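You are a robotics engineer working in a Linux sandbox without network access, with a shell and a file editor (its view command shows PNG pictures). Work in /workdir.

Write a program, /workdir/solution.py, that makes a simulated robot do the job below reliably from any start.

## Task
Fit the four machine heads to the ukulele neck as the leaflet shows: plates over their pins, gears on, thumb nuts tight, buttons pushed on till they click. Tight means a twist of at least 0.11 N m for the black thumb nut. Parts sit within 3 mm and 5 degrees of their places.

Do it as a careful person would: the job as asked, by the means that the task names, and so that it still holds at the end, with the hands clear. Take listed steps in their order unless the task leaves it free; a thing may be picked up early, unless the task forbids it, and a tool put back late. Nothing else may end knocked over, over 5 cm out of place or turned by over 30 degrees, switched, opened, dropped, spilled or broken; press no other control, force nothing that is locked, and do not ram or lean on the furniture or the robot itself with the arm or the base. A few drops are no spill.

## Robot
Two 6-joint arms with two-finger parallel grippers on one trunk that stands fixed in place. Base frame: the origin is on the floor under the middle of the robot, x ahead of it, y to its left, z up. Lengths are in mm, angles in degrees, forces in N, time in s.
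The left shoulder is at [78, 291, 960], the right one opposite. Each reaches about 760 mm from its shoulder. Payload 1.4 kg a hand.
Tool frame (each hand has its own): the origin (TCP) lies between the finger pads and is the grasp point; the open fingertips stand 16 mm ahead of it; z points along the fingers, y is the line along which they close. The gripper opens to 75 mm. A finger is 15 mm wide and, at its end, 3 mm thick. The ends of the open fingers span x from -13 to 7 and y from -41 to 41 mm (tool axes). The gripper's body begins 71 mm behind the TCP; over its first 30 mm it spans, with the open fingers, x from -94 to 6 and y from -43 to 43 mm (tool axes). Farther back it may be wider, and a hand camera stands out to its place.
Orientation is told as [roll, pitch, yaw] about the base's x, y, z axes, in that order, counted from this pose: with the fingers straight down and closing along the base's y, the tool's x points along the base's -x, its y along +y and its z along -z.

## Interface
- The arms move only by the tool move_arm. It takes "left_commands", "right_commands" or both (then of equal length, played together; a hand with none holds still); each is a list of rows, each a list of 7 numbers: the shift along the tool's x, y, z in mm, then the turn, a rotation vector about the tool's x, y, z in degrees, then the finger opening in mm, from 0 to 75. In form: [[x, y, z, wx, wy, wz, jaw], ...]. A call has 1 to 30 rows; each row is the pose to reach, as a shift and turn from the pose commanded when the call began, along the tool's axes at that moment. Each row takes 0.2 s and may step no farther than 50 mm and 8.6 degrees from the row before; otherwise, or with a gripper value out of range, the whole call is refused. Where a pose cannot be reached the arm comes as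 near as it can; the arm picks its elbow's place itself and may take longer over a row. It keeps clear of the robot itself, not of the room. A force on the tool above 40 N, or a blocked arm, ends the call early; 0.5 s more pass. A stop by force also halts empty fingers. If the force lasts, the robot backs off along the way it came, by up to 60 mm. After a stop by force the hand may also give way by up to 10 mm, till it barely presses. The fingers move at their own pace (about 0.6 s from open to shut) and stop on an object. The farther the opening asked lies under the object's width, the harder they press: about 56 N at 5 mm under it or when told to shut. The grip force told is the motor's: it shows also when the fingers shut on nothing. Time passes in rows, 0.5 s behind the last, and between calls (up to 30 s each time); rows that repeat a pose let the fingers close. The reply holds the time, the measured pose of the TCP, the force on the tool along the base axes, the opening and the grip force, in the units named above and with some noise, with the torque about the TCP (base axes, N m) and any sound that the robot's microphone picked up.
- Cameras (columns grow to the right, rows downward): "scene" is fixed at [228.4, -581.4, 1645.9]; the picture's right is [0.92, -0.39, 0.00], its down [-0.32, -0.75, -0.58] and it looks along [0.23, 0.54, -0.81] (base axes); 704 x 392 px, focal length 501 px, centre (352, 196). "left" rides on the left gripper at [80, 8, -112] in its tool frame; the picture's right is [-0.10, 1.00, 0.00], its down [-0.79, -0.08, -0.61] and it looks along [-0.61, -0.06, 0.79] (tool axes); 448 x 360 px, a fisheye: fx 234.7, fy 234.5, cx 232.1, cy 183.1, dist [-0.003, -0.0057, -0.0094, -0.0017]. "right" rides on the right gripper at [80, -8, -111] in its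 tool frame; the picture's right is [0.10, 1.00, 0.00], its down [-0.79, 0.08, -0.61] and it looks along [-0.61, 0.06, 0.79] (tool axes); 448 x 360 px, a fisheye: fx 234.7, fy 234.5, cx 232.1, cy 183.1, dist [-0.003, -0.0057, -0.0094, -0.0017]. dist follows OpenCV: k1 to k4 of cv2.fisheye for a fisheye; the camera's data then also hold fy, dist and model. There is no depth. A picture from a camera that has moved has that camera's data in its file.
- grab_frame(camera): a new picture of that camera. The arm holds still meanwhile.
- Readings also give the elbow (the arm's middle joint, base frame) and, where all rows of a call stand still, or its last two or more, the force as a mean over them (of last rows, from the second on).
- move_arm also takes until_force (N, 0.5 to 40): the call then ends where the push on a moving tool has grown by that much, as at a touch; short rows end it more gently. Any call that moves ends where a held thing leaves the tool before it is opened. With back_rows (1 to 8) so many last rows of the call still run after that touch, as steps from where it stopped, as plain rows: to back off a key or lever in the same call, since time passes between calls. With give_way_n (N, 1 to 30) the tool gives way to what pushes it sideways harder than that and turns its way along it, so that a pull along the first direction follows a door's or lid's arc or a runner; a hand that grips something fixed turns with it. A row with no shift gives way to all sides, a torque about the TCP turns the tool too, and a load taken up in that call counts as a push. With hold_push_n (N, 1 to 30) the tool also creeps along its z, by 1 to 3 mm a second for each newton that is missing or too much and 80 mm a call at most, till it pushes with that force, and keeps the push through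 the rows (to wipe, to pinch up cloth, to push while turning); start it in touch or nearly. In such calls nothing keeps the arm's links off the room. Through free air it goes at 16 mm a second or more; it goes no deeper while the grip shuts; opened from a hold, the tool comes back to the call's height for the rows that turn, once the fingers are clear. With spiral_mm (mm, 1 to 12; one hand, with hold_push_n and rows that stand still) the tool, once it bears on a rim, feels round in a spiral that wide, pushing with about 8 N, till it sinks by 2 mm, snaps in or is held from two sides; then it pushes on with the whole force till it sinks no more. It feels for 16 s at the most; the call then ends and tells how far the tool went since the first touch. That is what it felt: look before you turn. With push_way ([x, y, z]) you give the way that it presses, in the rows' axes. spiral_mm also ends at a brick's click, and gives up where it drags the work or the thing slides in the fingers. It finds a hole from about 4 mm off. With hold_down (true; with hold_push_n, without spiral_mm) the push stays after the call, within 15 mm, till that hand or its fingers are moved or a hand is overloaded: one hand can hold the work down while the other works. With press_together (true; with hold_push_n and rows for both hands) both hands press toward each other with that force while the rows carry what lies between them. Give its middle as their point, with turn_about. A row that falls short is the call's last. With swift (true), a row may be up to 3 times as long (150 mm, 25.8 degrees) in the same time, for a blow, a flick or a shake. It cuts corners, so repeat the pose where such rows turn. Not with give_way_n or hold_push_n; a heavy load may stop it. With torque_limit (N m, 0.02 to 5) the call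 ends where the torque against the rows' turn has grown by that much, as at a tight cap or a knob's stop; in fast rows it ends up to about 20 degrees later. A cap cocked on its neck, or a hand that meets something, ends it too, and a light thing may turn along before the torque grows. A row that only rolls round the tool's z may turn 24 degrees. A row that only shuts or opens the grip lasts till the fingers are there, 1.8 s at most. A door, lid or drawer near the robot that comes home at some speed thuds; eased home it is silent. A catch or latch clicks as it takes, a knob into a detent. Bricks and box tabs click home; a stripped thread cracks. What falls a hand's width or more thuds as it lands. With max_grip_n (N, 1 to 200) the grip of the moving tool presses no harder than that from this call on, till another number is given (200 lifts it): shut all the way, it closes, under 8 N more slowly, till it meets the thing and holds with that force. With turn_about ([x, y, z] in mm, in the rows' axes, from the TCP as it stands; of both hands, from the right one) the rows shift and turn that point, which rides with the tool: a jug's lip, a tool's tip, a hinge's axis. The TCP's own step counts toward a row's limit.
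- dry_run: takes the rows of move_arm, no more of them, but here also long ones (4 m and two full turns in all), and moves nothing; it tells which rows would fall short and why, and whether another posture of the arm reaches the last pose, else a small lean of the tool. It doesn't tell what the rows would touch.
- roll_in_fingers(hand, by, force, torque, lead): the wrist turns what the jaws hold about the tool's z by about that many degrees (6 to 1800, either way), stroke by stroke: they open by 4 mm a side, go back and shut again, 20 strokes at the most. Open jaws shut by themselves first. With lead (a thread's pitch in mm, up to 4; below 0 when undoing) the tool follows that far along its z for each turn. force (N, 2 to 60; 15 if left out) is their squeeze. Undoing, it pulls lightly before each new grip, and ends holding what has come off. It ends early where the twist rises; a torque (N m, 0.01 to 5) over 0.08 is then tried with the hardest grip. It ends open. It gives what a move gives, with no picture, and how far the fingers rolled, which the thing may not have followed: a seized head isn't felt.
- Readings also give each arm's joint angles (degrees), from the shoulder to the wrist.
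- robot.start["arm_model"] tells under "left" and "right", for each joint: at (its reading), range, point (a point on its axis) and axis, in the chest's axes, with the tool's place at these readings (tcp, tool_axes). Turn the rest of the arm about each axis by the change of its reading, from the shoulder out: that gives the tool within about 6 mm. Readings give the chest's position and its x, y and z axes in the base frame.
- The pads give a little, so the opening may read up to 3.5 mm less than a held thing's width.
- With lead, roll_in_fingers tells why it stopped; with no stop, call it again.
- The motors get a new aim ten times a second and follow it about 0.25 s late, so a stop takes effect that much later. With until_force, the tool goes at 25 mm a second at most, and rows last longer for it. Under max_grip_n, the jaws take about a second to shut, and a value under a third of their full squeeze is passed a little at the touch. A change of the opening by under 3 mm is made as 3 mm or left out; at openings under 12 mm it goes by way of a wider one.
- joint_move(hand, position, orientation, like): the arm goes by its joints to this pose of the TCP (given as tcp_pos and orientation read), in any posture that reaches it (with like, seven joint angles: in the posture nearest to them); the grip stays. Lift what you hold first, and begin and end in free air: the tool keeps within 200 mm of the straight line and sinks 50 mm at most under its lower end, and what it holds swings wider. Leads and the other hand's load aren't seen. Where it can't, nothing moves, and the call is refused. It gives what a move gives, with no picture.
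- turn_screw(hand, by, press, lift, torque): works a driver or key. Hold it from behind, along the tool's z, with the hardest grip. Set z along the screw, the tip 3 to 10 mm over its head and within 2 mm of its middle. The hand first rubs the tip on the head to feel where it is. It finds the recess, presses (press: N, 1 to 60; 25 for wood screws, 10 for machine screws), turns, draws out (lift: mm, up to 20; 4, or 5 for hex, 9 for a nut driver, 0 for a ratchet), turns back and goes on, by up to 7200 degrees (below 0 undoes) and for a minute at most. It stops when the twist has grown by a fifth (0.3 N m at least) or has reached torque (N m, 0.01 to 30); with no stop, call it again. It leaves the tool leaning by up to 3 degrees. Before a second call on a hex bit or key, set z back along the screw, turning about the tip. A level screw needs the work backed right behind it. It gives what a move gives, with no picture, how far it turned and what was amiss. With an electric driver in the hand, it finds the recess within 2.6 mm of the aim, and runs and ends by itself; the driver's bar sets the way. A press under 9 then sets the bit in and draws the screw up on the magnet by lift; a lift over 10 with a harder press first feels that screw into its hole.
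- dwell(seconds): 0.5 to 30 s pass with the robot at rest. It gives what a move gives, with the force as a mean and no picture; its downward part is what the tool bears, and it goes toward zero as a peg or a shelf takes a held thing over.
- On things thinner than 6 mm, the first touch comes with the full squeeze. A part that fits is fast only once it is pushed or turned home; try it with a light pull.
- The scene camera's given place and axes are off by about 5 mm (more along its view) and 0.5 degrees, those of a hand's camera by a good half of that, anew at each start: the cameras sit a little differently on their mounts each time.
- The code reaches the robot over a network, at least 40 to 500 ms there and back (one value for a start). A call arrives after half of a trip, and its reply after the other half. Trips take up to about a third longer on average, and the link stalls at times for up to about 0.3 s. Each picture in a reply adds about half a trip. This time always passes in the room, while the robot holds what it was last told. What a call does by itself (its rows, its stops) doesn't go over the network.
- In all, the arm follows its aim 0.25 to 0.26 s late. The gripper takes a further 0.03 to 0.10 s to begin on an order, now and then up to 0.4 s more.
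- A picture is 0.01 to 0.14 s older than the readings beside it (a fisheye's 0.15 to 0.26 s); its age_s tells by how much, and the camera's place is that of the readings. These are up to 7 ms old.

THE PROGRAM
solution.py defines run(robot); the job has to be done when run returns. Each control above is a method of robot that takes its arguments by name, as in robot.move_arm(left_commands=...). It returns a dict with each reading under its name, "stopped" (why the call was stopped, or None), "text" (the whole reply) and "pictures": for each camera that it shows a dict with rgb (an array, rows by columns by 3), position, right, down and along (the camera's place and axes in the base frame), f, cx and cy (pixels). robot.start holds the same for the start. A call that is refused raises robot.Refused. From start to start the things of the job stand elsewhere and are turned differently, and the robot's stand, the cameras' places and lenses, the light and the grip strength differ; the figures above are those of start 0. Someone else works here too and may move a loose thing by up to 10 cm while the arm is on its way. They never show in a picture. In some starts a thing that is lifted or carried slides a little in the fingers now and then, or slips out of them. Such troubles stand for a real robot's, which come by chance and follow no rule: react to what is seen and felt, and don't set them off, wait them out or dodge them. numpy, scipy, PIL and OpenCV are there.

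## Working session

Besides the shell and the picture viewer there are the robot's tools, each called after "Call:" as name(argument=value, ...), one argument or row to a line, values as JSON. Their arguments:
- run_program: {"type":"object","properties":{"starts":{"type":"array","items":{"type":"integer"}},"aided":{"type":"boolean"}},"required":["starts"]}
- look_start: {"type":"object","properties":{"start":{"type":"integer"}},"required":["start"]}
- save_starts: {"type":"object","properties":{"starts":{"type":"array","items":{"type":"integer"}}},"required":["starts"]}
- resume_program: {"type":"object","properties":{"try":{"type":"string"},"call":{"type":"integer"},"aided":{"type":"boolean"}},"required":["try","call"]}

Start 0 reads:
t: 0.0
left_tcp_pos: [289.7, 165.1, 1008.0]
left_orientation: [-0.4, -0.1, -0.1]
left_force: [0.0, 0.7, 0.2]
left_wrist_torque: [0.0, 0.02, 0.0]
left_finger_gap: 74.9
left_finger_force: 0.1
left_joint angles: [26.0, 7.2, 0.0, 90.6, 81.9, 89.7, 26.0]
left_elbow: [108.0, 277.1, 1222.0]
right_tcp_pos: [262.6, -77.4, 984.0]
right_orientation: [-0.1, -0.2, 0.2]
right_force: [-0.3, 0.2, 0.2]
right_wrist_torque: [0.0, -0.02, 0.03]
right_finger_gap: 74.9
right_finger_force: 0.0
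right_joint angles: [42.2, 13.1, 0.0, 89.0, 77.8, 90.2, 42.0]
right_elbow: [119.1, -246.0, 1217.0]
chest position: [0.0, 0.0, 960.2]
chest axes: [[1.0, -0.0004, 0.0], [0.0004, 1.0, 0.0], [0.0, 0.0, 1.0]]
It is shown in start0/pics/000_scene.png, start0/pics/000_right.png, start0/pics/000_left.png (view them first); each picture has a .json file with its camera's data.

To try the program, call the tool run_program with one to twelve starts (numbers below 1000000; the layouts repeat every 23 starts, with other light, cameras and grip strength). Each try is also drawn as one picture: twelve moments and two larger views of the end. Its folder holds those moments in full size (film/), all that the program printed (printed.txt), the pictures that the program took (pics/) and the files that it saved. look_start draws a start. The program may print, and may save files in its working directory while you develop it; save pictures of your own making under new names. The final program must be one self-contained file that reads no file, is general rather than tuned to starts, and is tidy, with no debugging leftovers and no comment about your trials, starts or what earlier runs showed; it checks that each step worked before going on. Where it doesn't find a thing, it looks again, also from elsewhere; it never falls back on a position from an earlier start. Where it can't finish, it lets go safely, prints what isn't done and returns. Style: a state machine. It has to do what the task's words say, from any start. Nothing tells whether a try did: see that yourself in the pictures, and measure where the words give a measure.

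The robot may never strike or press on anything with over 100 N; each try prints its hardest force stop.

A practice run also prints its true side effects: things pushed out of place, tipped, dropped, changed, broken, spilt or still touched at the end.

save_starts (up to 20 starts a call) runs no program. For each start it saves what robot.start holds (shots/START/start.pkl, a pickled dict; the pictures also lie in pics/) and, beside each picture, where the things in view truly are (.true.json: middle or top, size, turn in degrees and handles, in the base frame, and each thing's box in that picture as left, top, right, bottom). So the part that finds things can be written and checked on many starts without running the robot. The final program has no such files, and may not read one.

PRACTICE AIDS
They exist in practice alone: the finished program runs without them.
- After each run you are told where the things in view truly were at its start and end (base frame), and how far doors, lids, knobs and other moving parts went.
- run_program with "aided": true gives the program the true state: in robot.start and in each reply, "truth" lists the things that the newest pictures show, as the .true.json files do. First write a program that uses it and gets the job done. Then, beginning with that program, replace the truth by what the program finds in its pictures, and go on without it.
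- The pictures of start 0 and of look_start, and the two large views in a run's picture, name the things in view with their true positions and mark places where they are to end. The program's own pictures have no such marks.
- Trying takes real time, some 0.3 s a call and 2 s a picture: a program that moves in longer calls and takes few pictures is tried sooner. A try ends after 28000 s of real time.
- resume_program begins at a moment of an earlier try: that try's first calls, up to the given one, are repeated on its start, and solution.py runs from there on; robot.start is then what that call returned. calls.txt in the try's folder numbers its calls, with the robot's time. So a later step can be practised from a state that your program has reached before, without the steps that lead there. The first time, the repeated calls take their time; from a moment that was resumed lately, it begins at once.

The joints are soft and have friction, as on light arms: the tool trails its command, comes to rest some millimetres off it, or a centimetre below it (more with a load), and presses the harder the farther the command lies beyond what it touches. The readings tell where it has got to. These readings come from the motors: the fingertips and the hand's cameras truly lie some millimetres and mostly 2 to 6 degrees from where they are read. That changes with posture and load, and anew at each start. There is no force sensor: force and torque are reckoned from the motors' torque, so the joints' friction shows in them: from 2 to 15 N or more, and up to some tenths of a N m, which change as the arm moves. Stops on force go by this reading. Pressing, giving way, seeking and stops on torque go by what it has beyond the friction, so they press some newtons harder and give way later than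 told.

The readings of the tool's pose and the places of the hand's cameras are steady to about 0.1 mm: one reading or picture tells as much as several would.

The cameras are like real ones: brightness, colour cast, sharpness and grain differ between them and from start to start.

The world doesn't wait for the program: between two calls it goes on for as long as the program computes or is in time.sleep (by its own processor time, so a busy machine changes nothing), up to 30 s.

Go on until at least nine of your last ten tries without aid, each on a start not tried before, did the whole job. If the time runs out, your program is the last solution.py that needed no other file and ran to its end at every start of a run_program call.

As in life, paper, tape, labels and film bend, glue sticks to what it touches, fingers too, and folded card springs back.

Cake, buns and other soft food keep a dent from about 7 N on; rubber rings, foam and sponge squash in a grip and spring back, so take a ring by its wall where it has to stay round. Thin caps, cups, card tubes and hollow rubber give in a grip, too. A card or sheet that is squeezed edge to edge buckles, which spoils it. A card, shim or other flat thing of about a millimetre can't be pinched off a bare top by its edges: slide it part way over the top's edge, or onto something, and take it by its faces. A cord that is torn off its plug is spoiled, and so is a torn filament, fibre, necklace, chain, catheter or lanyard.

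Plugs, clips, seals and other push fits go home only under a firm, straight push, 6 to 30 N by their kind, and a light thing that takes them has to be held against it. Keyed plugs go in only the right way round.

```bash
cd /workdir; ls -laR . | head -50; cat start0/pics/*.json; nproc; free -g; python3 --version
```

```text
.:
total 16
drwxr-xr-x  4 agent agent 4096 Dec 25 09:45 .
drwxr-xr-x 22 root  root  4096 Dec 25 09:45 ..
drwxr-xr-x  2 agent agent 4096 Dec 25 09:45 pics
drwxr-xr-x  3 agent agent 4096 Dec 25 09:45 start0

./pics:
total 8
drwxr-xr-x 2 agent agent 4096 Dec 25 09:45 .
drwxr-xr-x 4 agent agent 4096 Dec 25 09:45 ..

./start0:
total 12
drwxr-xr-x 3 agent agent 4096 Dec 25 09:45 .
drwxr-xr-x 4 agent agent 4096 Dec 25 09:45 ..
drwxr-xr-x 2 agent agent 4096 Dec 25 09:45 pics

./start0/pics:
total 836
drwxr-xr-x 2 agent agent   4096 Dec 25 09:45 .
drwxr-xr-x 3 agent agent   4096 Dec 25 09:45 ..
-rw-r--r-- 1 agent agent    275 Jan  1  1970 000_left.json
-rw-r--r-- 1 agent agent 214930 Jan  1  1970 000_left.png
-rw-r--r-- 1 agent agent    275 Jan  1  1970 000_right.json
-rw-r--r-- 1 agent agent 209741 Jan  1  1970 000_right.png
-rw-r--r-- 1 agent agent    195 Jan  1  1970 000_scene.json
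-rw-r--r-- 1 agent agent 404293 Jan  1  1970 000_scene.png
{"position": [210.0, 173.8, 1118.8], "right": [0.0994, 0.995, -0.0077], "down": [0.7854, -0.0738, 0.6146], "along": [0.6109, -0.0671, -0.7888], "f": 234.7, "cx": 232.1, "cy": 183.1, "fy": 234.5, "dist": [-0.003, -0.0057, -0.0094, -0.0017], "model": "fisheye", "age_s": 0.235}{"position": [182.2, -85.2, 1095.0], "right": [-0.1007, 0.9949, -0.0018], "down": [0.7846, 0.0806, 0.6147], "along": [0.6117, 0.0605, -0.7888], "f": 234.7, "cx": 232.1, "cy": 183.1, "fy": 234.5, "dist": [-0.003, -0.0057, -0.0094, -0.0017], "model": "fisheye", "age_s": 0.159}{"position": [228.4, -581.4, 1645.9], "right": [0.9213, -0.3889, 0.0], "down": [-0.3157, -0.7479, -0.584], "along": [0.2271, 0.538, -0.8118], "f": 500.6, "cx": 352.0, "cy": 196.0, "age_s": 0.029}2
               total        used        free      shared  buff/cache   available
Mem:               3           0           3           0           0           3
Swap:              0           0           0
Python 3.13.15
```

View /workdir/start0/pics/000_scene.png

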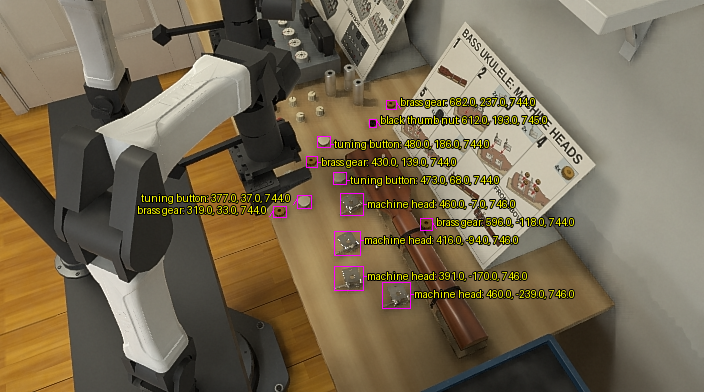

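View /workdir/start0/pics/000_right.png

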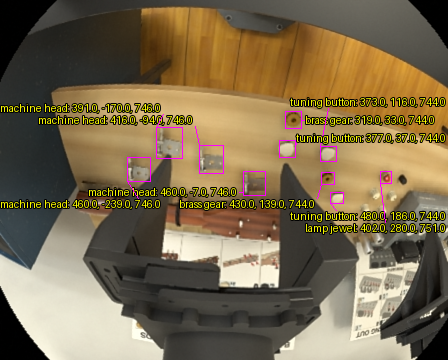

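View /workdir/start0/pics/000_left.png

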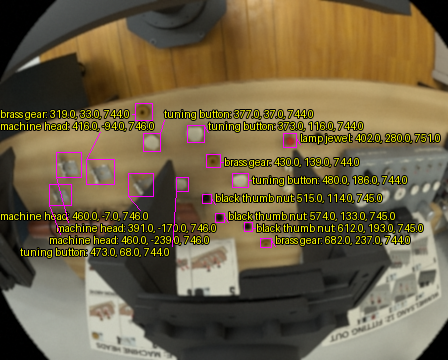

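Call:
save_starts(
  starts=[0,1,2,3,4,5,6,7,8,9,10,11,12,13,14,15,16,17,18,19],
)

```text
shots/0: start.pkl, pics/000_scene.true.json, pics/000_right.true.json, pics/000_left.true.json
shots/1: start.pkl, pics/000_scene.true.json, pics/000_right.true.json, pics/000_left.true.json
shots/2: start.pkl, pics/000_scene.true.json, pics/000_right.true.json, pics/000_left.true.json
shots/3: start.pkl, pics/000_scene.true.json, pics/000_right.true.json, pics/000_left.true.json
shots/4: start.pkl, pics/000_scene.true.json, pics/000_right.true.json, pics/000_left.true.json
shots/5: start.pkl, pics/000_scene.true.json, pics/000_right.true.json, pics/000_left.true.json
shots/6: start.pkl, pics/000_scene.true.json, pics/000_right.true.json, pics/000_left.true.json
shots/7: start.pkl, pics/000_scene.true.json, pics/000_right.true.json, pics/000_left.true.json
shots/8: start.pkl, pics/000_scene.true.json, pics/000_right.true.json, pics/000_left.true.json
shots/9: start.pkl, pics/000_scene.true.json, pics/000_right.true.json, pics/000_left.true.json
shots/10: start.pkl, pics/000_scene.true.json, pics/000_right.true.json, pics/000_left.true.json
shots/11: start.pkl, pics/000_scene.true.json, pics/000_right.true.json, pics/000_left.true.json
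shots/12: start.pkl, pics/000_scene.true.json, pics/000_right.true.json, pics/000_left.true.json
shots/13: start.pkl, pics/000_scene.true.json, pics/000_right.true.json, pics/000_left.true.json
shots/14: start.pkl, pics/000_scene.true.json, pics/000_right.true.json, pics/000_left.true.json
shots/15: start.pkl, pics/000_scene.true.json, pics/000_right.true.json, pics/000_left.true.json
shots/16: start.pkl, pics/000_scene.true.json, pics/000_right.true.json, pics/000_left.true.json
shots/17: start.pkl, pics/000_scene.true.json, pics/000_right.true.json, pics/000_left.true.json
shots/18: start.pkl, pics/000_scene.true.json, pics/000_right.true.json, pics/000_left.true.json
shots/19: start.pkl, pics/000_scene.true.json, pics/000_right.true.json, pics/000_left.true.json
```

Call:
look_start(
  start=1,
)

```text
t: 0.0
left_tcp_pos: [292.7, 413.0, 982.3]
left_orientation: [0.6, 0.0, 0.2]
left_force: [-0.3, 0.7, 0.3]
left_wrist_torque: [-0.01, 0.0, 0.01]
left_finger_gap: 75.0
left_finger_force: 0.0
left_joint angles: [-22.0, 5.6, 0.0, 98.2, 76.0, 90.5, -21.8]
left_elbow: [102.1, 317.0, 1222.9]
right_tcp_pos: [309.7, -241.2, 984.3]
right_orientation: [0.0, 0.8, 0.0]
right_force: [-0.9, 0.0, -0.5]
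right_wrist_torque: [-0.04, -0.01, 0.01]
right_finger_gap: 75.0
right_finger_force: 0.1
right_joint angles: [11.3, 6.6, 0.0, 96.8, 77.4, 89.8, 11.2]
right_elbow: [109.1, -290.0, 1222.0]
chest position: [-0.0, 0.0, 959.9]
chest axes: [[1.0, -0.0004, 0.0], [0.0004, 1.0, 0.0], [0.0, 0.0, 1.0]]
pictures: runs/002_start1/pics/000_scene.png, runs/002_start1/pics/000_right.png, runs/002_start1/pics/000_left.png
```

```bash
cd /workdir; ls shots/0 shots/0/pics; cat shots/0/pics/000_scene.true.json; echo; python3 -c "
import pickle
d=pickle.load(open('shots/0/start.pkl','rb'))
for k,v in d.items():
    if k=='pictures':
        for c,p in v.items(): print(c,{a:(b if a!='rgb' else b.shape) for a,b in p.items()})
    else: print(k,repr(v))
"; pip list 2>/dev/null
```

```text
shots/0:
pics
start.pkl

shots/0/pics:
000_left.json
000_left.png
000_left.true.json
000_right.json
000_right.png
000_right.true.json
000_scene.json
000_scene.png
000_scene.true.json
{"time_s": 0.0, "things": [{"name": "machine head", "centre": [460.0, -7.0, 746.0], "size": [44.0, 13.0, 56.0], "yaw": -80.0, "tilt": 90, "foot_top_z": [740.0, 753.0], "box": [340, 193, 363, 215]}, {"name": "brass gear", "centre": [596.0, -118.0, 744.0], "size": [24.0, 23.0, 8.0], "yaw": 20.0, "tilt": 0, "foot_top_z": [740.0, 748.0], "box": [420, 218, 432, 230]}, {"name": "machine head", "centre": [416.0, -94.0, 746.0], "size": [44.0, 13.0, 56.0], "yaw": -85.0, "tilt": 90, "foot_top_z": [740.0, 753.0], "box": [334, 231, 360, 255]}, {"name": "brass gear", "centre": [430.0, 139.0, 744.0], "size": [24.0, 23.0, 8.0], "yaw": 40.0, "tilt": 0, "foot_top_z": [740.0, 748.0], "box": [306, 156, 317, 167]}, {"name": "machine head", "centre": [391.0, -170.0, 746.0], "size": [44.0, 13.0, 56.0], "yaw": -99.0, "tilt": 90, "foot_top_z": [740.0, 753.0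], "box": [334, 266, 363, 290]}, {"name": "brass gear", "centre": [319.0, 33.0, 744.0], "size": [24.0, 23.0, 8.0], "yaw": -169.0, "tilt": 0, "foot_top_z": [740.0, 748.0], "box": [273, 206, 286, 217]}, {"name": "machine head", "centre": [460.0, -239.0, 746.0], "size": [44.0, 13.0, 56.0], "yaw": -95.0, "tilt": 90, "foot_top_z": [740.0, 753.0], "box": [382, 282, 410, 308]}, {"name": "brass gear", "centre": [682.0, 237.0, 744.0], "size": [24.0, 23.0, 8.0], "yaw": 16.0, "tilt": 0, "foot_top_z": [740.0, 748.0], "box": [386, 100, 396, 109]}, {"name": "tuning button", "centre": [480.0, 186.0, 744.0], "size": [27.0, 9.0, 27.0], "yaw": -77.0, "tilt": 90, "foot_top_z": [740.0, 749.0], "box": [317, 136, 330, 147]}, {"name": "black thumb nut", "centre": [612.0, 193.0, 745.0], "size": [18.0, 18.0, 10.0], "yaw": -126.0, "tilt": 0, "foot_top_z": [740.0, 750.0], "box": [369, 119, 376, 127]}, {"name": "tuning button", "centre": [373.0, 116.0, 744.0], "size": [27.0, 9.0, 27.0], "yaw": -91.0, "tilt": 90, "foot_top_z": [740.0, 749.0]}, {"name": "black thumb nut", "centre": [574.0, 133.0, 745.0], "size": [18.0, 18.0, 10.0], "yaw": -55.0, "tilt": 0, "foot_top_z": [740.0, 750.0]}, {"name": "tuning button", "centre": [473.0, 68.0, 744.0], "size": [27.0, 9.0, 27.0], "yaw": -105.0, "tilt": 90, "foot_top_z": [740.0, 749.0], "box": [333, 172, 346, 184]}, {"name": "black thumb nut", "centre": [515.0, 114.0, 745.0], "size": [18.0, 18.0, 10.0], "yaw": -21.0, "tilt": 0, "foot_top_z": [740.0, 750.0]}, {"name": "tuning button", "centre": [377.0, 37.0, 744.0], "size": [27.0, 9.0, 27.0], "yaw": -64.0, "tilt": 90, "foot_top_z": [740.0, 749.0], "box": [297, 195, 311, 208]}, {"name": "lamp jewel", "centre": [402.0, 280.0, 751.0], "size": [21.0, 21.0, 22.0], "yaw": -90.0, "tilt": 0, "foot_top_z": [740.0, 762.0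]}]}
stopped None
text 't: 0.0\nleft_tcp_pos: [289.7, 165.1, 1008.0]\nleft_orientation: [-0.4, -0.1, -0.1]\nleft_force: [0.0, 0.7, 0.2]\nleft_wrist_torque: [0.0, 0.02, 0.0]\nleft_finger_gap: 74.9\nleft_finger_force: 0.1\nleft_joint angles: [26.0, 7.2, 0.0, 90.6, 81.9, 89.7, 26.0]\nleft_elbow: [108.0, 277.1, 1222.0]\nright_tcp_pos: [262.6, -77.4, 984.0]\nright_orientation: [-0.1, -0.2, 0.2]\nright_force: [-0.3, 0.2, 0.2]\nright_wrist_torque: [0.0, -0.02, 0.03]\nright_finger_gap: 74.9\nright_finger_force: 0.0\nright_joint angles: [42.2, 13.1, 0.0, 89.0, 77.8, 90.2, 42.0]\nright_elbow: [119.1, -246.0, 1217.0]\nchest position: [0.0, 0.0, 960.2]\nchest axes: [[1.0, -0.0004, 0.0], [0.0004, 1.0, 0.0], [0.0, 0.0, 1.0]]'
t 0.0
left_tcp_pos [289.7, 165.1, 1008.0]
left_orientation [-0.4, -0.1, -0.1]
left_force [0.0, 0.7, 0.2]
left_wrist_torque [0.0, 0.02, 0.0]
left_finger_gap 74.9
left_finger_force 0.1
left_joint angles [26.0, 7.2, 0.0, 90.6, 81.9, 89.7, 26.0]
left_elbow [108.0, 277.1, 1222.0]
right_tcp_pos [262.6, -77.4, 984.0]
right_orientation [-0.1, -0.2, 0.2]
right_force [-0.3, 0.2, 0.2]
right_wrist_torque [0.0, -0.02, 0.03]
right_finger_gap 74.9
right_finger_force 0.0
right_joint angles [42.2, 13.1, 0.0, 89.0, 77.8, 90.2, 42.0]
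right_elbow [119.1, -246.0, 1217.0]
chest position [0.0, 0.0, 960.2]
chest axes [[1.0, -0.0004, 0.0], [0.0004, 1.0, 0.0], [0.0, 0.0, 1.0]]
scene {'position': array([ 228.4, -581.4, 1645.9]), 'right': array([ 0.9213, -0.3889,  0.    ]), 'down': array([-0.3157, -0.7479, -0.584 ]), 'along': array([ 0.2271,  0.538 , -0.8118]), 'f': 500.6, 'cx': 352.0, 'cy': 196.0, 'age_s': 0.029, 'rgb': (392, 704, 3)}
right {'position': array([ 182.2,  -85.2, 1095. ]), 'right': array([-0.1007,  0.9949, -0.0018]), 'down': array([0.7846, 0.0806, 0.6147]), 'along': array([ 0.6117,  0.0605, -0.7888]), 'f': 234.7, 'cx': 232.1, 'cy': 183.1, 'fy': 234.5, 'dist': array([-0.003 , -0.0057, -0.0094, -0.0017]), 'model': 'fisheye', 'age_s': 0.159, 'rgb': (360, 448, 3)}
left {'position': array([ 210. ,  173.8, 1118.8]), 'right': array([ 0.0994,  0.995 , -0.0077]), 'down': array([ 0.7854, -0.0738,  0.6146]), 'along': array([ 0.6109, -0.0671, -0.7888]), 'f': 234.7, 'cx': 232.1, 'cy': 183.1, 'fy': 234.5, 'dist': array([-0.003 , -0.0057, -0.0094, -0.0017]), 'model': 'fisheye', 'age_s': 0.235, 'rgb': (360, 448, 3)}
arm_model {'left': {'at': [26.04, 7.17, 0.0, 90.57, 81.95, 89.68, 25.95], 'range': [[-148.0, 173.0], [-88.0, 118.0], [0.0, 0.0], [2.0, 175.0], [-88.0, 88.0], [2.0, 178.0], [-118.0, 118.0]], 'point': [[60.0, 300.0, -40.9], [78.0, 291.2, 0.0], [78.0, 291.2, 0.0], [107.6, 276.7, 261.9], [333.0, 166.6, 288.4], [368.8, 149.1, 214.6], [333.4, 166.2, 179.1]], 'axis': [[0.0, 0.0, -1.0], [0.439, 0.8985, 0.0], [0.0, 0.0, 0.0], [0.439, 0.8985, 0.0], [0.439, 0.8985, 0.0], [0.8985, -0.439, 0.0055], [-0.0025, 0.0074, 1.0]], 'slides': [False, False, False, False, False, False, False], 'tcp': [289.7, 165.3, 48.0], 'tool_axes': [[-1.0, 0.0015, -0.0025], [0.0016, 1.0, -0.0074], [0.0025, -0.0074, -1.0]]}, 'right': {'at':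 [42.22, 13.11, 0.0, 89.0, 77.79, 90.19, 42.02], 'range': [[-148.0, 173.0], [-88.0, 118.0], [0.0, 0.0], [2.0, 175.0], [-88.0, 88.0], [2.0, 178.0], [-118.0, 118.0]], 'point': [[60.0, -300.0, -40.9], [74.8, -286.5, 0.0], [74.8, -286.5, 0.0], [119.1, -246.3, 257.1], [305.9, -76.9, 264.4], [335.2, -50.3, 190.5], [306.1, -76.9, 155.1]], 'axis': [[0.0, 0.0, 1.0], [-0.672, 0.7406, 0.0], [0.0, 0.0, 0.0], [-0.672, 0.7406, 0.0], [-0.672, 0.7406, 0.0], [-0.7406, -0.672, -0.0018], [0.0035, -0.0012, -1.0]], 'slides': [False, False, False, False, False, False, False], 'tcp': [262.6, -77.2, 24.0], 'tool_axes': [[-1.0, -0.0035, -0.0035], [-0.0035, 1.0, -0.0012], [0.0035, -0.0012, -1.0]]}}
```

View /workdir/runs/002_start1/pics/000_scene.png

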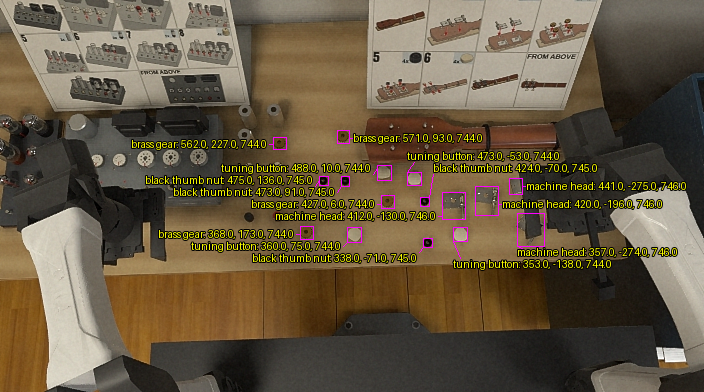

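```bash
cd /workdir; mkdir -p dev out; cat > dev/mont.py <<'E'
import sys,cv2,numpy as np
def mont(files,cols,out,scale=1,labels=None):
    ims=[]
    for i,f in enumerate(files):
        im=cv2.imread(f) if isinstance(f,str) else f.copy()
        if scale!=1: im=cv2.resize(im,None,fx=scale,fy=scale,interpolation=cv2.INTER_CUBIC if scale>1 else cv2.INTER_AREA)
        lab=labels[i] if labels else (f[-32:] if isinstance(f,str) else str(i))
        cv2.putText(im,lab,(3,13),0,0.45,(0,0,0),3);cv2.putText(im,lab,(3,13),0,0.45,(0,255,255),1)
        ims.append(im)
    h=max(i.shape[0] for i in ims);w=max(i.shape[1] for i in ims)
    rows=(len(ims)+cols-1)//cols
    M=np.zeros((rows*h,cols*w,3),np.uint8)
    for i,im in enumerate(ims):
        M[i//cols*h:i//cols*h+im.shape[0],i%cols*w:i%cols*w+im.shape[1]]=im
    cv2.imwrite(out,M)
if __name__=='__main__':
    mont(sys.argv[4:],int(sys.argv[2]),sys.argv[1],float(sys.argv[3]))
E
python3 dev/mont.py out/m.png 2 1 shots/{2,3,4,5,6,7}/pics/000_scene.png
python3 - <<'E'
import json,pickle,numpy as np
for s in range(20):
    d=pickle.load(open(f'shots/{s}/start.pkl','rb'))
    th={}
    for c in ['scene','left','right']:
        for t in json.load(open(f'shots/{s}/pics/000_{c}.true.json'))['things']:
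            th[(t['name'],tuple(t['centre']))]=t
    print(s,d['pictures']['scene']['position'],d['pictures']['scene']['f'],d['left_tcp_pos'],d['right_tcp_pos'],d['chest position'])
    for n in sorted(set(k[0] for k in th)):
        print('    ',n,[(int(k[1][0]),int(k[1][1]),int(k[1][2]),int(t['yaw'])) for k,t in th.items() if k[0]==n], set((tuple(t['size']),t['tilt']) for k,t in th.items() if k[0]==n)) if s<8 else None
E
```

```text
0 [ 228.4 -581.4 1645.9] 500.6 [289.7, 165.1, 1008.0] [262.6, -77.4, 984.0] [0.0, 0.0, 960.2]
     black thumb nut [(612, 193, 745, -126), (574, 133, 745, -55), (515, 114, 745, -21)] {((18.0, 18.0, 10.0), 0)}
     brass gear [(596, -118, 744, 20), (430, 139, 744, 40), (319, 33, 744, -169), (682, 237, 744, 16)] {((24.0, 23.0, 8.0), 0)}
     lamp jewel [(402, 280, 751, -90)] {((21.0, 21.0, 22.0), 0)}
     machine head [(460, -7, 746, -80), (416, -94, 746, -85), (391, -170, 746, -99), (460, -239, 746, -95)] {((44.0, 13.0, 56.0), 90)}
     tuning button [(480, 186, 744, -77), (373, 116, 744, -91), (473, 68, 744, -105), (377, 37, 744, -64)] {((27.0, 9.0, 27.0), 90)}
1 [ 172.4   78.2 1806.2] 538.5 [292.7, 413.0, 982.3] [309.7, -241.2, 984.3] [-0.0, 0.0, 959.9]
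     black thumb nut [(475, 136, 745, 70), (473, 91, 745, -13), (424, -70, 745, 70), (338, -71, 745, 168)] {((18.0, 18.0, 10.0), 0)}
     brass gear [(562, 227, 744, -78), (571, 93, 744, -58), (427, 6, 744, 170), (368, 173, 744, 155)] {((24.0, 23.0, 8.0), 0)}
     machine head [(412, -130, 746, -90), (420, -196, 746, -102), (441, -275, 746, -81), (357, -274, 746, -125)] {((44.0, 13.0, 56.0), 90)}
     tuning button [(488, 10, 744, -81), (360, 75, 744, -127), (473, -53, 744, -91), (353, -138, 744, -92)] {((27.0, 9.0, 27.0), 90)}
2 [  84.  -893.4 1386.4] 538.5 [268.2, 42.4, 983.9] [298.1, -259.4, 984.3] [0.0, 0.1, 959.8]
     black thumb nut [(519, -115, 745, -87), (358, -108, 745, -27), (325, 59, 745, -138), (597, 96, 745, -28)] {((18.0, 18.0, 10.0), 0)}
     brass gear [(504, -12, 744, 156), (406, 95, 744, -148), (401, 18, 744, -67), (243, 108, 744, -101)] {((24.0, 23.0, 8.0), 0)}
     machine head [(363, -171, 746, -79), (279, -239, 746, -127), (316, -324, 746, -71), (310, -409, 746, -121)] {((44.0, 13.0, 56.0), 90)}
     tuning button [(337, 114, 744, -63), (352, -60, 744, -91), (309, -40, 744, -90), (253, -127, 744, -105)] {((27.0, 9.0, 27.0), 90)}
3 [  23.5  735.2 1251.5] 538.5 [312.4, 116.3, 984.5] [299.1, -153.2, 1027.9] [0.0, -0.1, 960.0]
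     black thumb nut [(329, 214, 745, 167), (507, 192, 745, 100), (386, 39, 745, -121), (453, -133, 745, -9)] {((18.0, 18.0, 10.0), 0)}
     brass gear [(400, 129, 744, 0), (558, 210, 744, -89), (390, 210, 744, -102), (624, 241, 744, 13)] {((24.0, 23.0, 8.0), 0)}
     machine head [(406, -42, 746, -55), (376, -141, 746, -90), (384, -223, 746, -87), (422, -307, 746, -124)] {((44.0, 13.0, 56.0), 90)}
     tuning button [(300, 161, 744, -77), (286, 101, 744, -103), (277, 16, 744, -83), (281, -68, 744, -82)] {((27.0, 9.0, 27.0), 90)}
4 [  85.  -785.6 1431.8] 536.8 [310.6, 123.9, 984.1] [307.7, -128.5, 984.2] [-0.1, -0.1, 960.0]
     black thumb nut [(235, 153, 745, 96), (578, 228, 745, -154), (675, 285, 745, 82), (205, 244, 745, 12)] {((18.0, 18.0, 10.0), 0)}
     brass gear [(472, 194, 744, 28), (515, 117, 744, -167), (350, 0, 744, 110), (328, 90, 744, 88)] {((24.0, 23.0, 8.0), 0)}
     machine head [(329, -74, 746, -86), (378, -153, 746, -121), (290, -216, 746, -88), (381, -303, 746, -75)] {((44.0, 13.0, 56.0), 90)}
     tuning button [(380, 130, 744, -52), (230, 75, 744, -109), (279, 76, 744, -82), (248, -107, 744, -92)] {((27.0, 9.0, 27.0), 90)}
5 [  61.6  419.8 1656.4] 382.8 [282.7, 430.3, 983.7] [338.5, -202.7, 984.2] [-0.0, -0.0, 960.0]
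     black thumb nut [(558, 242, 745, -59), (469, 130, 745, 45), (608, 138, 745, 107)] {((18.0, 18.0, 10.0), 0)}
     brass gear [(442, 82, 744, 167), (542, 181, 744, 44), (323, -77, 744, -177), (345, -219, 744, 4)] {((24.0, 23.0, 8.0), 0)}
     fuse cap [(402, 288, 749, -90)] {((18.0, 18.0, 18.0), 0)}
     machine head [(402, -129, 746, -80), (412, -198, 746, -98), (470, -276, 746, -74), (362, -348, 746, -106)] {((44.0, 13.0, 56.0), 90)}
     tuning button [(411, 130, 744, -89), (443, 16, 744, -102), (342, 9, 744, -117), (407, -53, 744, -89)] {((27.0, 9.0, 27.0), 90)}
6 [ -91.1 -310.1 2141.3] 538.5 [271.2, 34.6, 985.2] [286.2, -271.2, 984.1] [0.1, 0.0, 960.0]
     black thumb nut [(218, 86, 745, 97), (391, 99, 745, 32), (226, -6, 745, -134), (378, -3, 745, 112)] {((18.0, 18.0, 10.0), 0)}
     brass gear [(578, 101, 744, 127), (447, 36, 744, 113), (227, -94, 744, -99), (366, -59, 744, -167)] {((24.0, 23.0, 8.0), 0)}
     machine head [(331, -176, 746, -100), (318, -254, 746, -88), (358, -321, 746, -84), (337, -430, 746, -81)] {((44.0, 13.0, 56.0), 90)}
     tuning button [(279, 57, 744, -85), (331, -109, 744, -82), (312, 4, 744, -101), (240, -144, 744, -84)] {((27.0, 9.0, 27.0), 90)}
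7 [  89.2    9.8 1744.2] 465.4 [334.8, 207.9, 984.3] [313.2, -116.4, 984.0] [0.0, -0.1, 960.1]
     black thumb nut [(294, -71, 745, 105), (283, 132, 745, 178), (414, 195, 745, -43), (390, 42, 745, 57)] {((18.0, 18.0, 10.0), 0)}
     brass gear [(416, 140, 744, 178), (350, 223, 744, 5), (294, -139, 744, 179), (499, 211, 744, 116)] {((24.0, 23.0, 8.0), 0)}
     machine head [(407, -15, 746, -102), (422, -114, 746, -68), (340, -208, 746, -71), (422, -204, 746, -70)] {((44.0, 13.0, 56.0), 90)}
     tuning button [(351, 166, 744, -85), (436, 51, 744, -116), (362, 96, 744, -82), (302, -26, 744, -63)] {((27.0, 9.0, 27.0), 90)}
8 [  11.2 -800.2 1491.4] 538.5 [259.7, 87.2, 1013.5] [290.1, -166.1, 984.8] [-0.1, 0.1, 960.1]
9 [ 188.  -128.7 1800.9] 457.4 [289.7, 420.6, 982.6] [321.8, -229.1, 984.5] [0.1, 0.1, 960.3]
10 [   2.7   55.  1756.4] 443.0 [296.4, 153.1, 984.5] [305.7, -134.8, 984.2] [-0.2, -0.0, 959.8]
11 [ 120.3 -261.8 1781.4] 538.5 [292.2, 160.4, 1024.3] [307.2, -129.6, 984.5] [0.2, -0.0, 960.0]
12 [ 145.5  -81.8 1828.7] 432.9 [314.7, 109.9, 984.5] [305.1, -137.0, 984.4] [-0.1, 0.0, 959.9]
13 [  56.8  775.1 1261.1] 538.5 [255.5, 101.0, 1023.7] [289.7, -166.6, 984.7] [0.0, 0.2, 959.9]
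14 [ 481.   540.8 1090.4] 530.1 [271.5, -4.2, 984.6] [264.0, -398.7, 1033.7] [-0.0, 0.1, 959.9]
15 [ 218.9 -211.8 1830.3] 538.5 [302.6, 138.5, 984.4] [291.1, -163.8, 984.7] [-0.1, -0.0, 959.8]
16 [ -37.6 -806.4 1431.3] 538.5 [272.0, 25.3, 984.7] [347.1, -265.1, 984.8] [0.0, 0.1, 960.0]
17 [ 133.1 -161.3 1779.9] 538.5 [312.7, 113.9, 984.3] [307.2, -131.9, 984.4] [0.0, -0.1, 960.0]
18 [ 390.6 -119.3 1763.8] 538.5 [304.9, 251.7, 984.2] [271.1, -23.7, 1006.4] [-0.0, 0.0, 960.0]
19 [   8.8   52.  1753.8] 538.5 [272.2, 6.3, 985.4] [241.7, -310.4, 983.7] [0.0, -0.2, 959.9]
```

View /workdir/out/m.png

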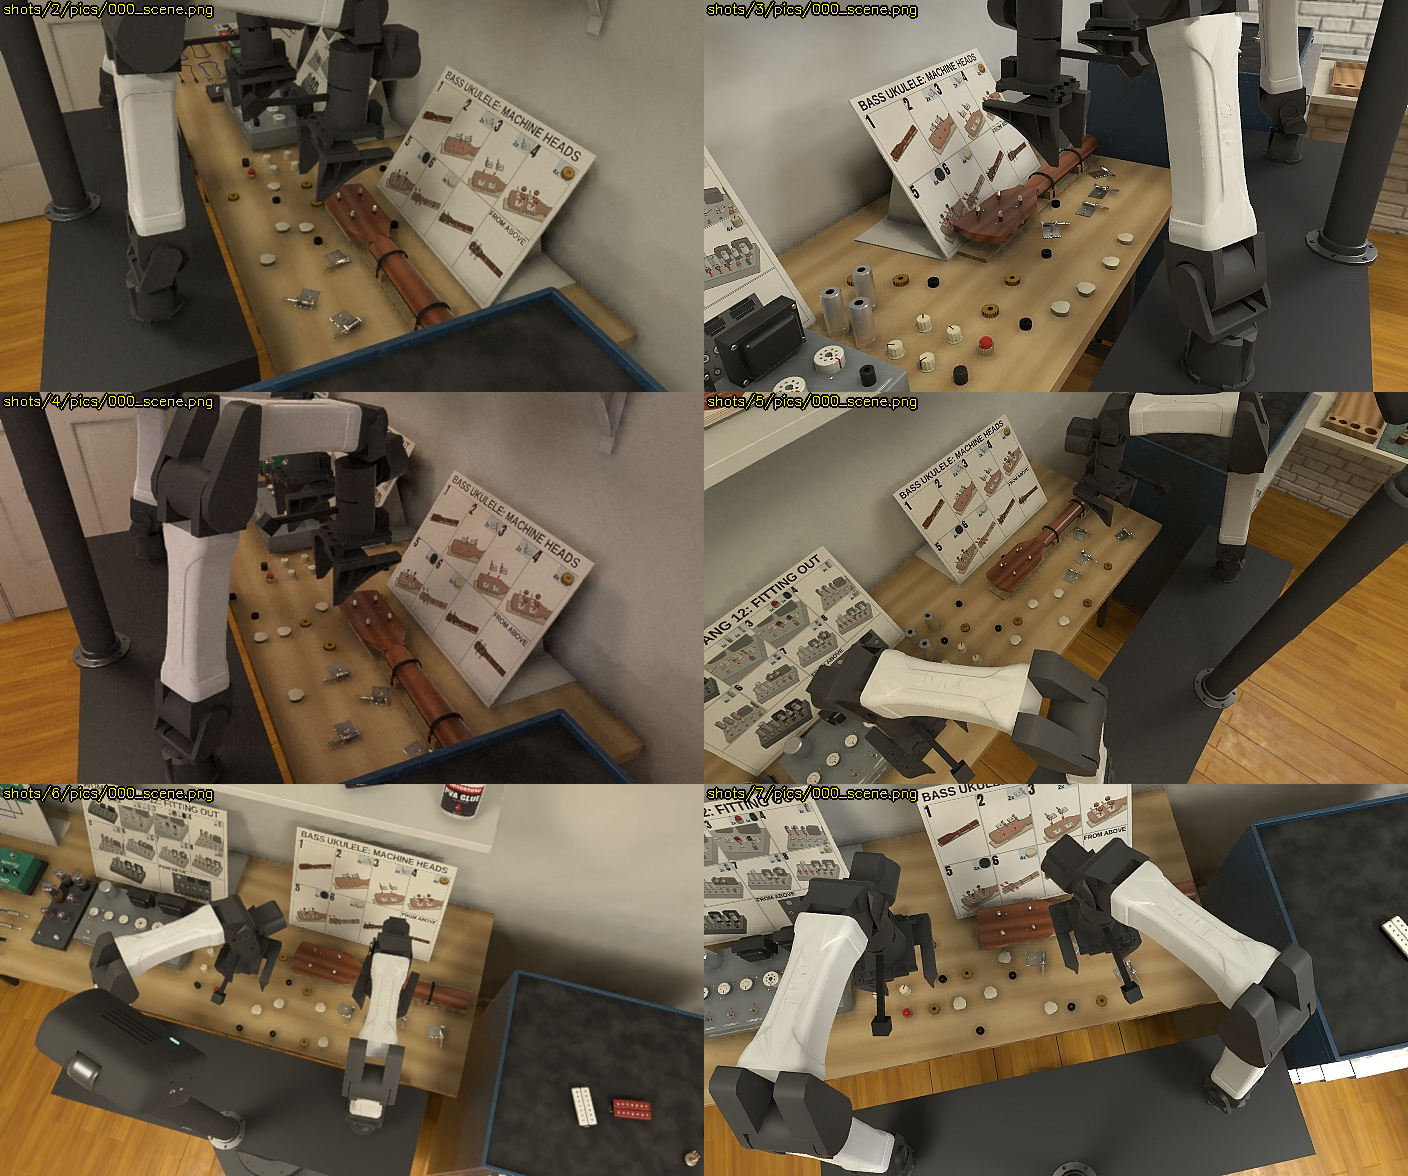

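```bash
cd /workdir; cat > dev/base.py <<'E'
import numpy as np, cv2, json, pickle
from scipy.spatial.transform import Rotation as Rot
R0=np.diag([-1.,1.,-1.])
def rpy2R(o): return Rot.from_euler('xyz',o,degrees=True).as_matrix()@R0
def R2rpy(R): return Rot.from_matrix(R@R0).as_euler('xyz',degrees=True)
class Arm:
    def __init__(s,robot,side):
        s.r=robot; s.side=side; s.last=robot.start; s.jaw=robot.start[side+'_finger_gap']
        s.cp,s.cR=s.pose()
    def pose(s):
        return np.array(s.last[s.side+'_tcp_pos'],float), rpy2R(s.last[s.side+'_orientation'])
    def rows(s,p,R,jaw,step=40,astep=8):
        d=s.cR.T@(p-s.cp); w=Rot.from_matrix(s.cR.T@R).as_rotvec(degrees=True)
        n=int(max(1,np.ceil(np.linalg.norm(d)/step),np.ceil(np.linalg.norm(w)/astep)))
        return [[*map(float,d*(i+1)/n),*map(float,w*(i+1)/n),float(jaw)] for i in range(n)]
    def go(s,p,o,jaw=None,step=40,hold=0,**kw):
        p=np.array(p,float); R=rpy2R(o) if np.ndim(o)==1 else o
        if jaw is not None: s.jaw=jaw
        rows=s.rows(p,R,min(75,s.jaw),step); rows+= [rows[-1]]*hold
        s.last=s.r.move_arm(**{s.side+'_commands':rows},**kw)
        s.cp,s.cR=p,R
        mp,mR=s.pose()
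        print(s.side,'cmd',p.round(1),R2rpy(R).round(1),'got',mp,s.last[s.side+'_orientation'],'F',s.last[s.side+'_force'],'gap',s.last[s.side+'_finger_gap'],'t',s.last['t'],s.last['stopped'],list(s.last.get('pictures',{})))
        return s.last
E
cat dev/base.py > solution.py; cat >> solution.py <<'E'
def run(robot):
    print([a for a in dir(robot) if not a.startswith('_')])
    R=Arm(robot,'right'); L=Arm(robot,'left')
    r=R.go([400,-100,950],[0,0,0])
    print(r['text']); print(r.keys())
    r=robot.grab_frame(camera='right'); print(r['text']); print(r.keys())
    R.go([450,-70,930],[0,-20,0]); robot.grab_frame(camera='right')
    R.go([480,-70,900],[0,0,0]); robot.grab_frame(camera='right')
    R.go([520,-20,860],[0,0,0]); robot.grab_frame(camera='right')
    R.go([460,-7,820],[0,0,0]); robot.grab_frame(camera='right')
    R.go([460,-7,780],[0,0,0]); robot.grab_frame(camera='right')
    R.go([416,-94,790],[0,0,0]); robot.grab_frame(camera='right')
    R.go([391,-170,790],[0,0,0]); robot.grab_frame(camera='right')
    R.go([460,-239,790],[0,0,0]); robot.grab_frame(camera='right')
    R.go([400,-239,900],[0,0,0]); 
    robot.grab_frame(camera='scene')
E
```

```text
(no output)
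```

Call:
run_program(
  starts=[0],
  aided=true,
)

```text
start 0: the program ran to its end; ended at 22 s after 20 calls; force stops 0; side effects: none; picture: runs/003_start0/film.png
truly, at the start (base frame, mm): machine head middle [460.0, -7.0, 746.0], turned -80.0 degrees; brass gear middle [596.0, -118.0, 744.0], turned 20.0 degrees; machine head middle [416.0, -94.0, 746.0], turned -85.0 degrees; brass gear middle [430.0, 139.0, 744.0], turned 40.0 degrees; machine head middle [391.0, -170.0, 746.0], turned -99.0 degrees; brass gear middle [319.0, 33.0, 744.0], turned -169.0 degrees; machine head middle [460.0, -239.0, 746.0], turned -95.0 degrees; brass gear middle [682.0, 237.0, 744.0], turned 16.0 degrees; tuning button middle [480.0, 186.0, 744.0], turned -77.0 degrees; black thumb nut middle [612.0, 193.0, 745.0], turned -126.0 degrees; tuning button middle [373.0, 116.0, 744.0], turned -91.0 degrees; black thumb nut middle [574.0, 133.0, 745.0], turned -55.0 degrees; tuning button middle [473.0, 68.0, 744.0], turned -105.0 degrees; black thumb nut middle [515.0, 114.0, 745.0], turned -21.0 degrees; tuning button middle [377.0, 37.0, 744.0], turned -64.0 degrees; lamp jewel middle [402.0, 280.0, 751.0], turned -90.0 degrees
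truly, at the end (base frame, mm): machine head middle [460.0, -7.0, 746.0], turned -80.0 degrees; machine head middle [416.0, -94.0, 746.0], turned -85.0 degrees; brass gear middle [430.0, 139.0, 744.0], turned 40.0 degrees; machine head middle [391.0, -170.0, 746.0], turned -99.0 degrees; brass gear middle [319.0, 33.0, 744.0], turned -169.0 degrees; machine head middle [460.0, -239.0, 746.0], turned -95.0 degrees; brass gear middle [682.0, 237.0, 744.0], turned 16.0 degrees; tuning button middle [480.0, 186.0, 744.0], turned -77.0 degrees; black thumb nut middle [612.0, 193.0, 745.0], turned -126.0 degrees; tuning button middle [373.0, 116.0, 744.0], turned -91.0 degrees; black thumb nut middle [574.0, 133.0, 745.0], turned -55.0 degrees; tuning button middle [473.0, 68.0, 744.0], turned -105.0 degrees; black thumb nut middle [515.0, 114.0, 745.0], turned -21.0 degrees; tuning button middle [377.0, 37.0, 744.0], turned -64.0 degrees; lamp jewel middle [402.0, 280.0, 751.0], turned -90.0 degrees; amplifier knob middle [454.0, 280.0, 748.0], turned -110.0 degrees
d [ 400. -100.  950.] [0. 0. 0.] got [398.7 -99.5 950.7] [-0.1, -0.2, 0.0] F [-1.8, -0.6, -1.1] gap 74.9 t 1.6 None []
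t: 1.6
left_tcp_pos: [289.7, 165.2, 1008.0]
left_orientation: [-0.4, -0.1, -0.1]
left_force: [-0.4, 0.4, -0.4]
left_wrist_torque: [0.0, 0.0, -0.01]
left_finger_gap: 74.9
left_finger_force: 0.1
left_joint angles: [26.0, 7.2, 0.0, 90.6, 81.9, 89.7, 25.9]
left_elbow: [108.0, 277.1, 1222.0]
right_tcp_pos: [398.7, -99.5, 950.7]
right_orientation: [-0.1, -0.2, 0.0]
right_force: [-1.8, -0.6, -1.1]
right_wrist_torque: [0.02, -0.03, -0.02]
right_finger_gap: 74.9
right_finger_force: 0.1
right_joint angles: [27.7, 37.4, 0.0, 61.6, 80.9, 90.1, 27.7]
right_elbow: [220.0, -216.1, 1169.9]
right joints allow a turn about the tool's z of: [90.0, -150.0]
chest position: [0.0, 0.0, 960.2]
chest axes: [[1.0, 0.0, 0.0], [0.0, 1.0, 0.0], [0.0, 0.0, 1.0]]
dict_keys(['stopped', 'text', 't', 'left_tcp_pos', 'left_orientation', 'left_force', 'left_wrist_torque', 'left_finger_gap', 'left_finger_force', 'left_joint angles', 'left_elbow', 'right_tcp_pos', 'right_orientation', 'right_force', 'right_wrist_torque', 'right_finger_gap', 'right_finger_force', 'right_joint angles', 'right_elbow', "right joints allow a turn about the tool's z of", 'chest position', 'chest axes', 'truth', 'pictures'])
taken
dict_keys(['stopped', 'text', 'taken', 'truth', 'pictures'])
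right cmd [450. -70. 930.] [  0. -20.   0.] got [450.3 -71.  928.4] [0.0, -19.6, 0.1] F [2.2, 1.3, 0.9] gap 74.9 t 3.8 None []
right cmd [480. -70. 900.] [0. 0. 0.] got [474.  -70.2 908.7] [0.3, -4.4, -0.1] F [-2.2, -0.9, -0.2] gap 74.9 t 6.0 None []
right cmd [520. -20. 860.] [0. 0. 0.] got [475.5 -68.7 903.4] [0.1, -4.0, 0.0] F [-1.2, -0.8, -1.1] gap 74.9 t 7.8 None []
right cmd [460.  -7. 820.] [0. 0. 0.] got [417.4 -56.3 851.9] [-0.2, -3.1, 0.2] F [2.7, 0.4, 0.5] gap 74.9 t 9.8 None []
right cmd [460.  -7. 780.] [0. 0. 0.] got [420.3 -52.3 821.1] [0.5, -4.1, 0.3] F [1.4, -0.1, -0.3] gap 74.9 t 11.7 None []
right cmd [416. -94. 790.] [0. 0. 0.] got [ 376.6 -140.2  822.8] [-0.1, -3.7, 0.0] F [0.7, 0.8, 0.6] gap 74.9 t 13.9 None []
right cmd [ 391. -170.  790.] [0. 0. 0.] got [ 351.2 -217.   821.3] [-0.1, -3.5, 0.0] F [1.7, 0.9, 0.7] gap 74.9 t 16.1 None []
right cmd [ 460. -239.  790.] [0. 0. 0.] got [ 419.1 -286.5  827.4] [0.0, -4.0, 0.0] F [-1.9, -0.6, -0.8] gap 74.9 t 18.3 None []
right cmd [ 400. -239.  900.] [0. 0. 0.] got [ 352.9 -289.8  930. ] [-0.1, -3.6, -0.1] F [1.6, 0.2, -0.1] gap 74.9 t 20.7 None []
```

```bash
cd /workdir; ls runs/003_start0 runs/003_start0/pics | head -60; head -c 600 runs/003_start0/printed.txt; cat runs/003_start0/calls.txt | cut -c1-200 | head -8; python3 dev/mont.py out/m.png 3 1 runs/003_start0/pics/*right.png
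```

```text
runs/003_start0:
calls.txt
film
film.png
pics
printed.txt
solution.py

runs/003_start0/pics:
000_left.json
000_left.png
000_right.json
000_right.png
000_scene.json
000_scene.png
002_right.json
002_right.png
004_right.json
004_right.png
007_right.json
007_right.png
009_right.json
009_right.png
011_right.json
011_right.png
014_right.json
014_right.png
016_right.json
016_right.png
018_right.json
018_right.png
021_right.json
021_right.png
023_scene.json
023_scene.png
['Refused', 'start']
right cmd [ 400. -100.  950.] [0. 0. 0.] got [398.7 -99.5 950.7] [-0.1, -0.2, 0.0] F [-1.8, -0.6, -1.1] gap 74.9 t 1.6 None []
t: 1.6
left_tcp_pos: [289.7, 165.2, 1008.0]
left_orientation: [-0.4, -0.1, -0.1]
left_force: [-0.4, 0.4, -0.4]
left_wrist_torque: [0.0, 0.0, -0.01]
left_finger_gap: 74.9
left_finger_force: 0.1
left_joint angles: [26.0, 7.2, 0.0, 90.6, 81.9, 89.7, 25.9]
left_elbow: [108.0, 277.1, 1222.0]
right_tcp_pos: [398.7, -99.5, 950.7]
right_orientation: [-0.1, -0.2, 0.0]
right_force: [-1.8, -0.6, -1.1]
right_wrist_torque: [0.02, -0.03, -0.02]
right_finger_gap:1 1.6 s move_arm
2 2.0 s grab_frame
3 3.8 s move_arm
4 4.2 s grab_frame
5 6.0 s move_arm
6 6.4 s grab_frame
7 7.8 s move_arm
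8 8.3 s grab_frame
```

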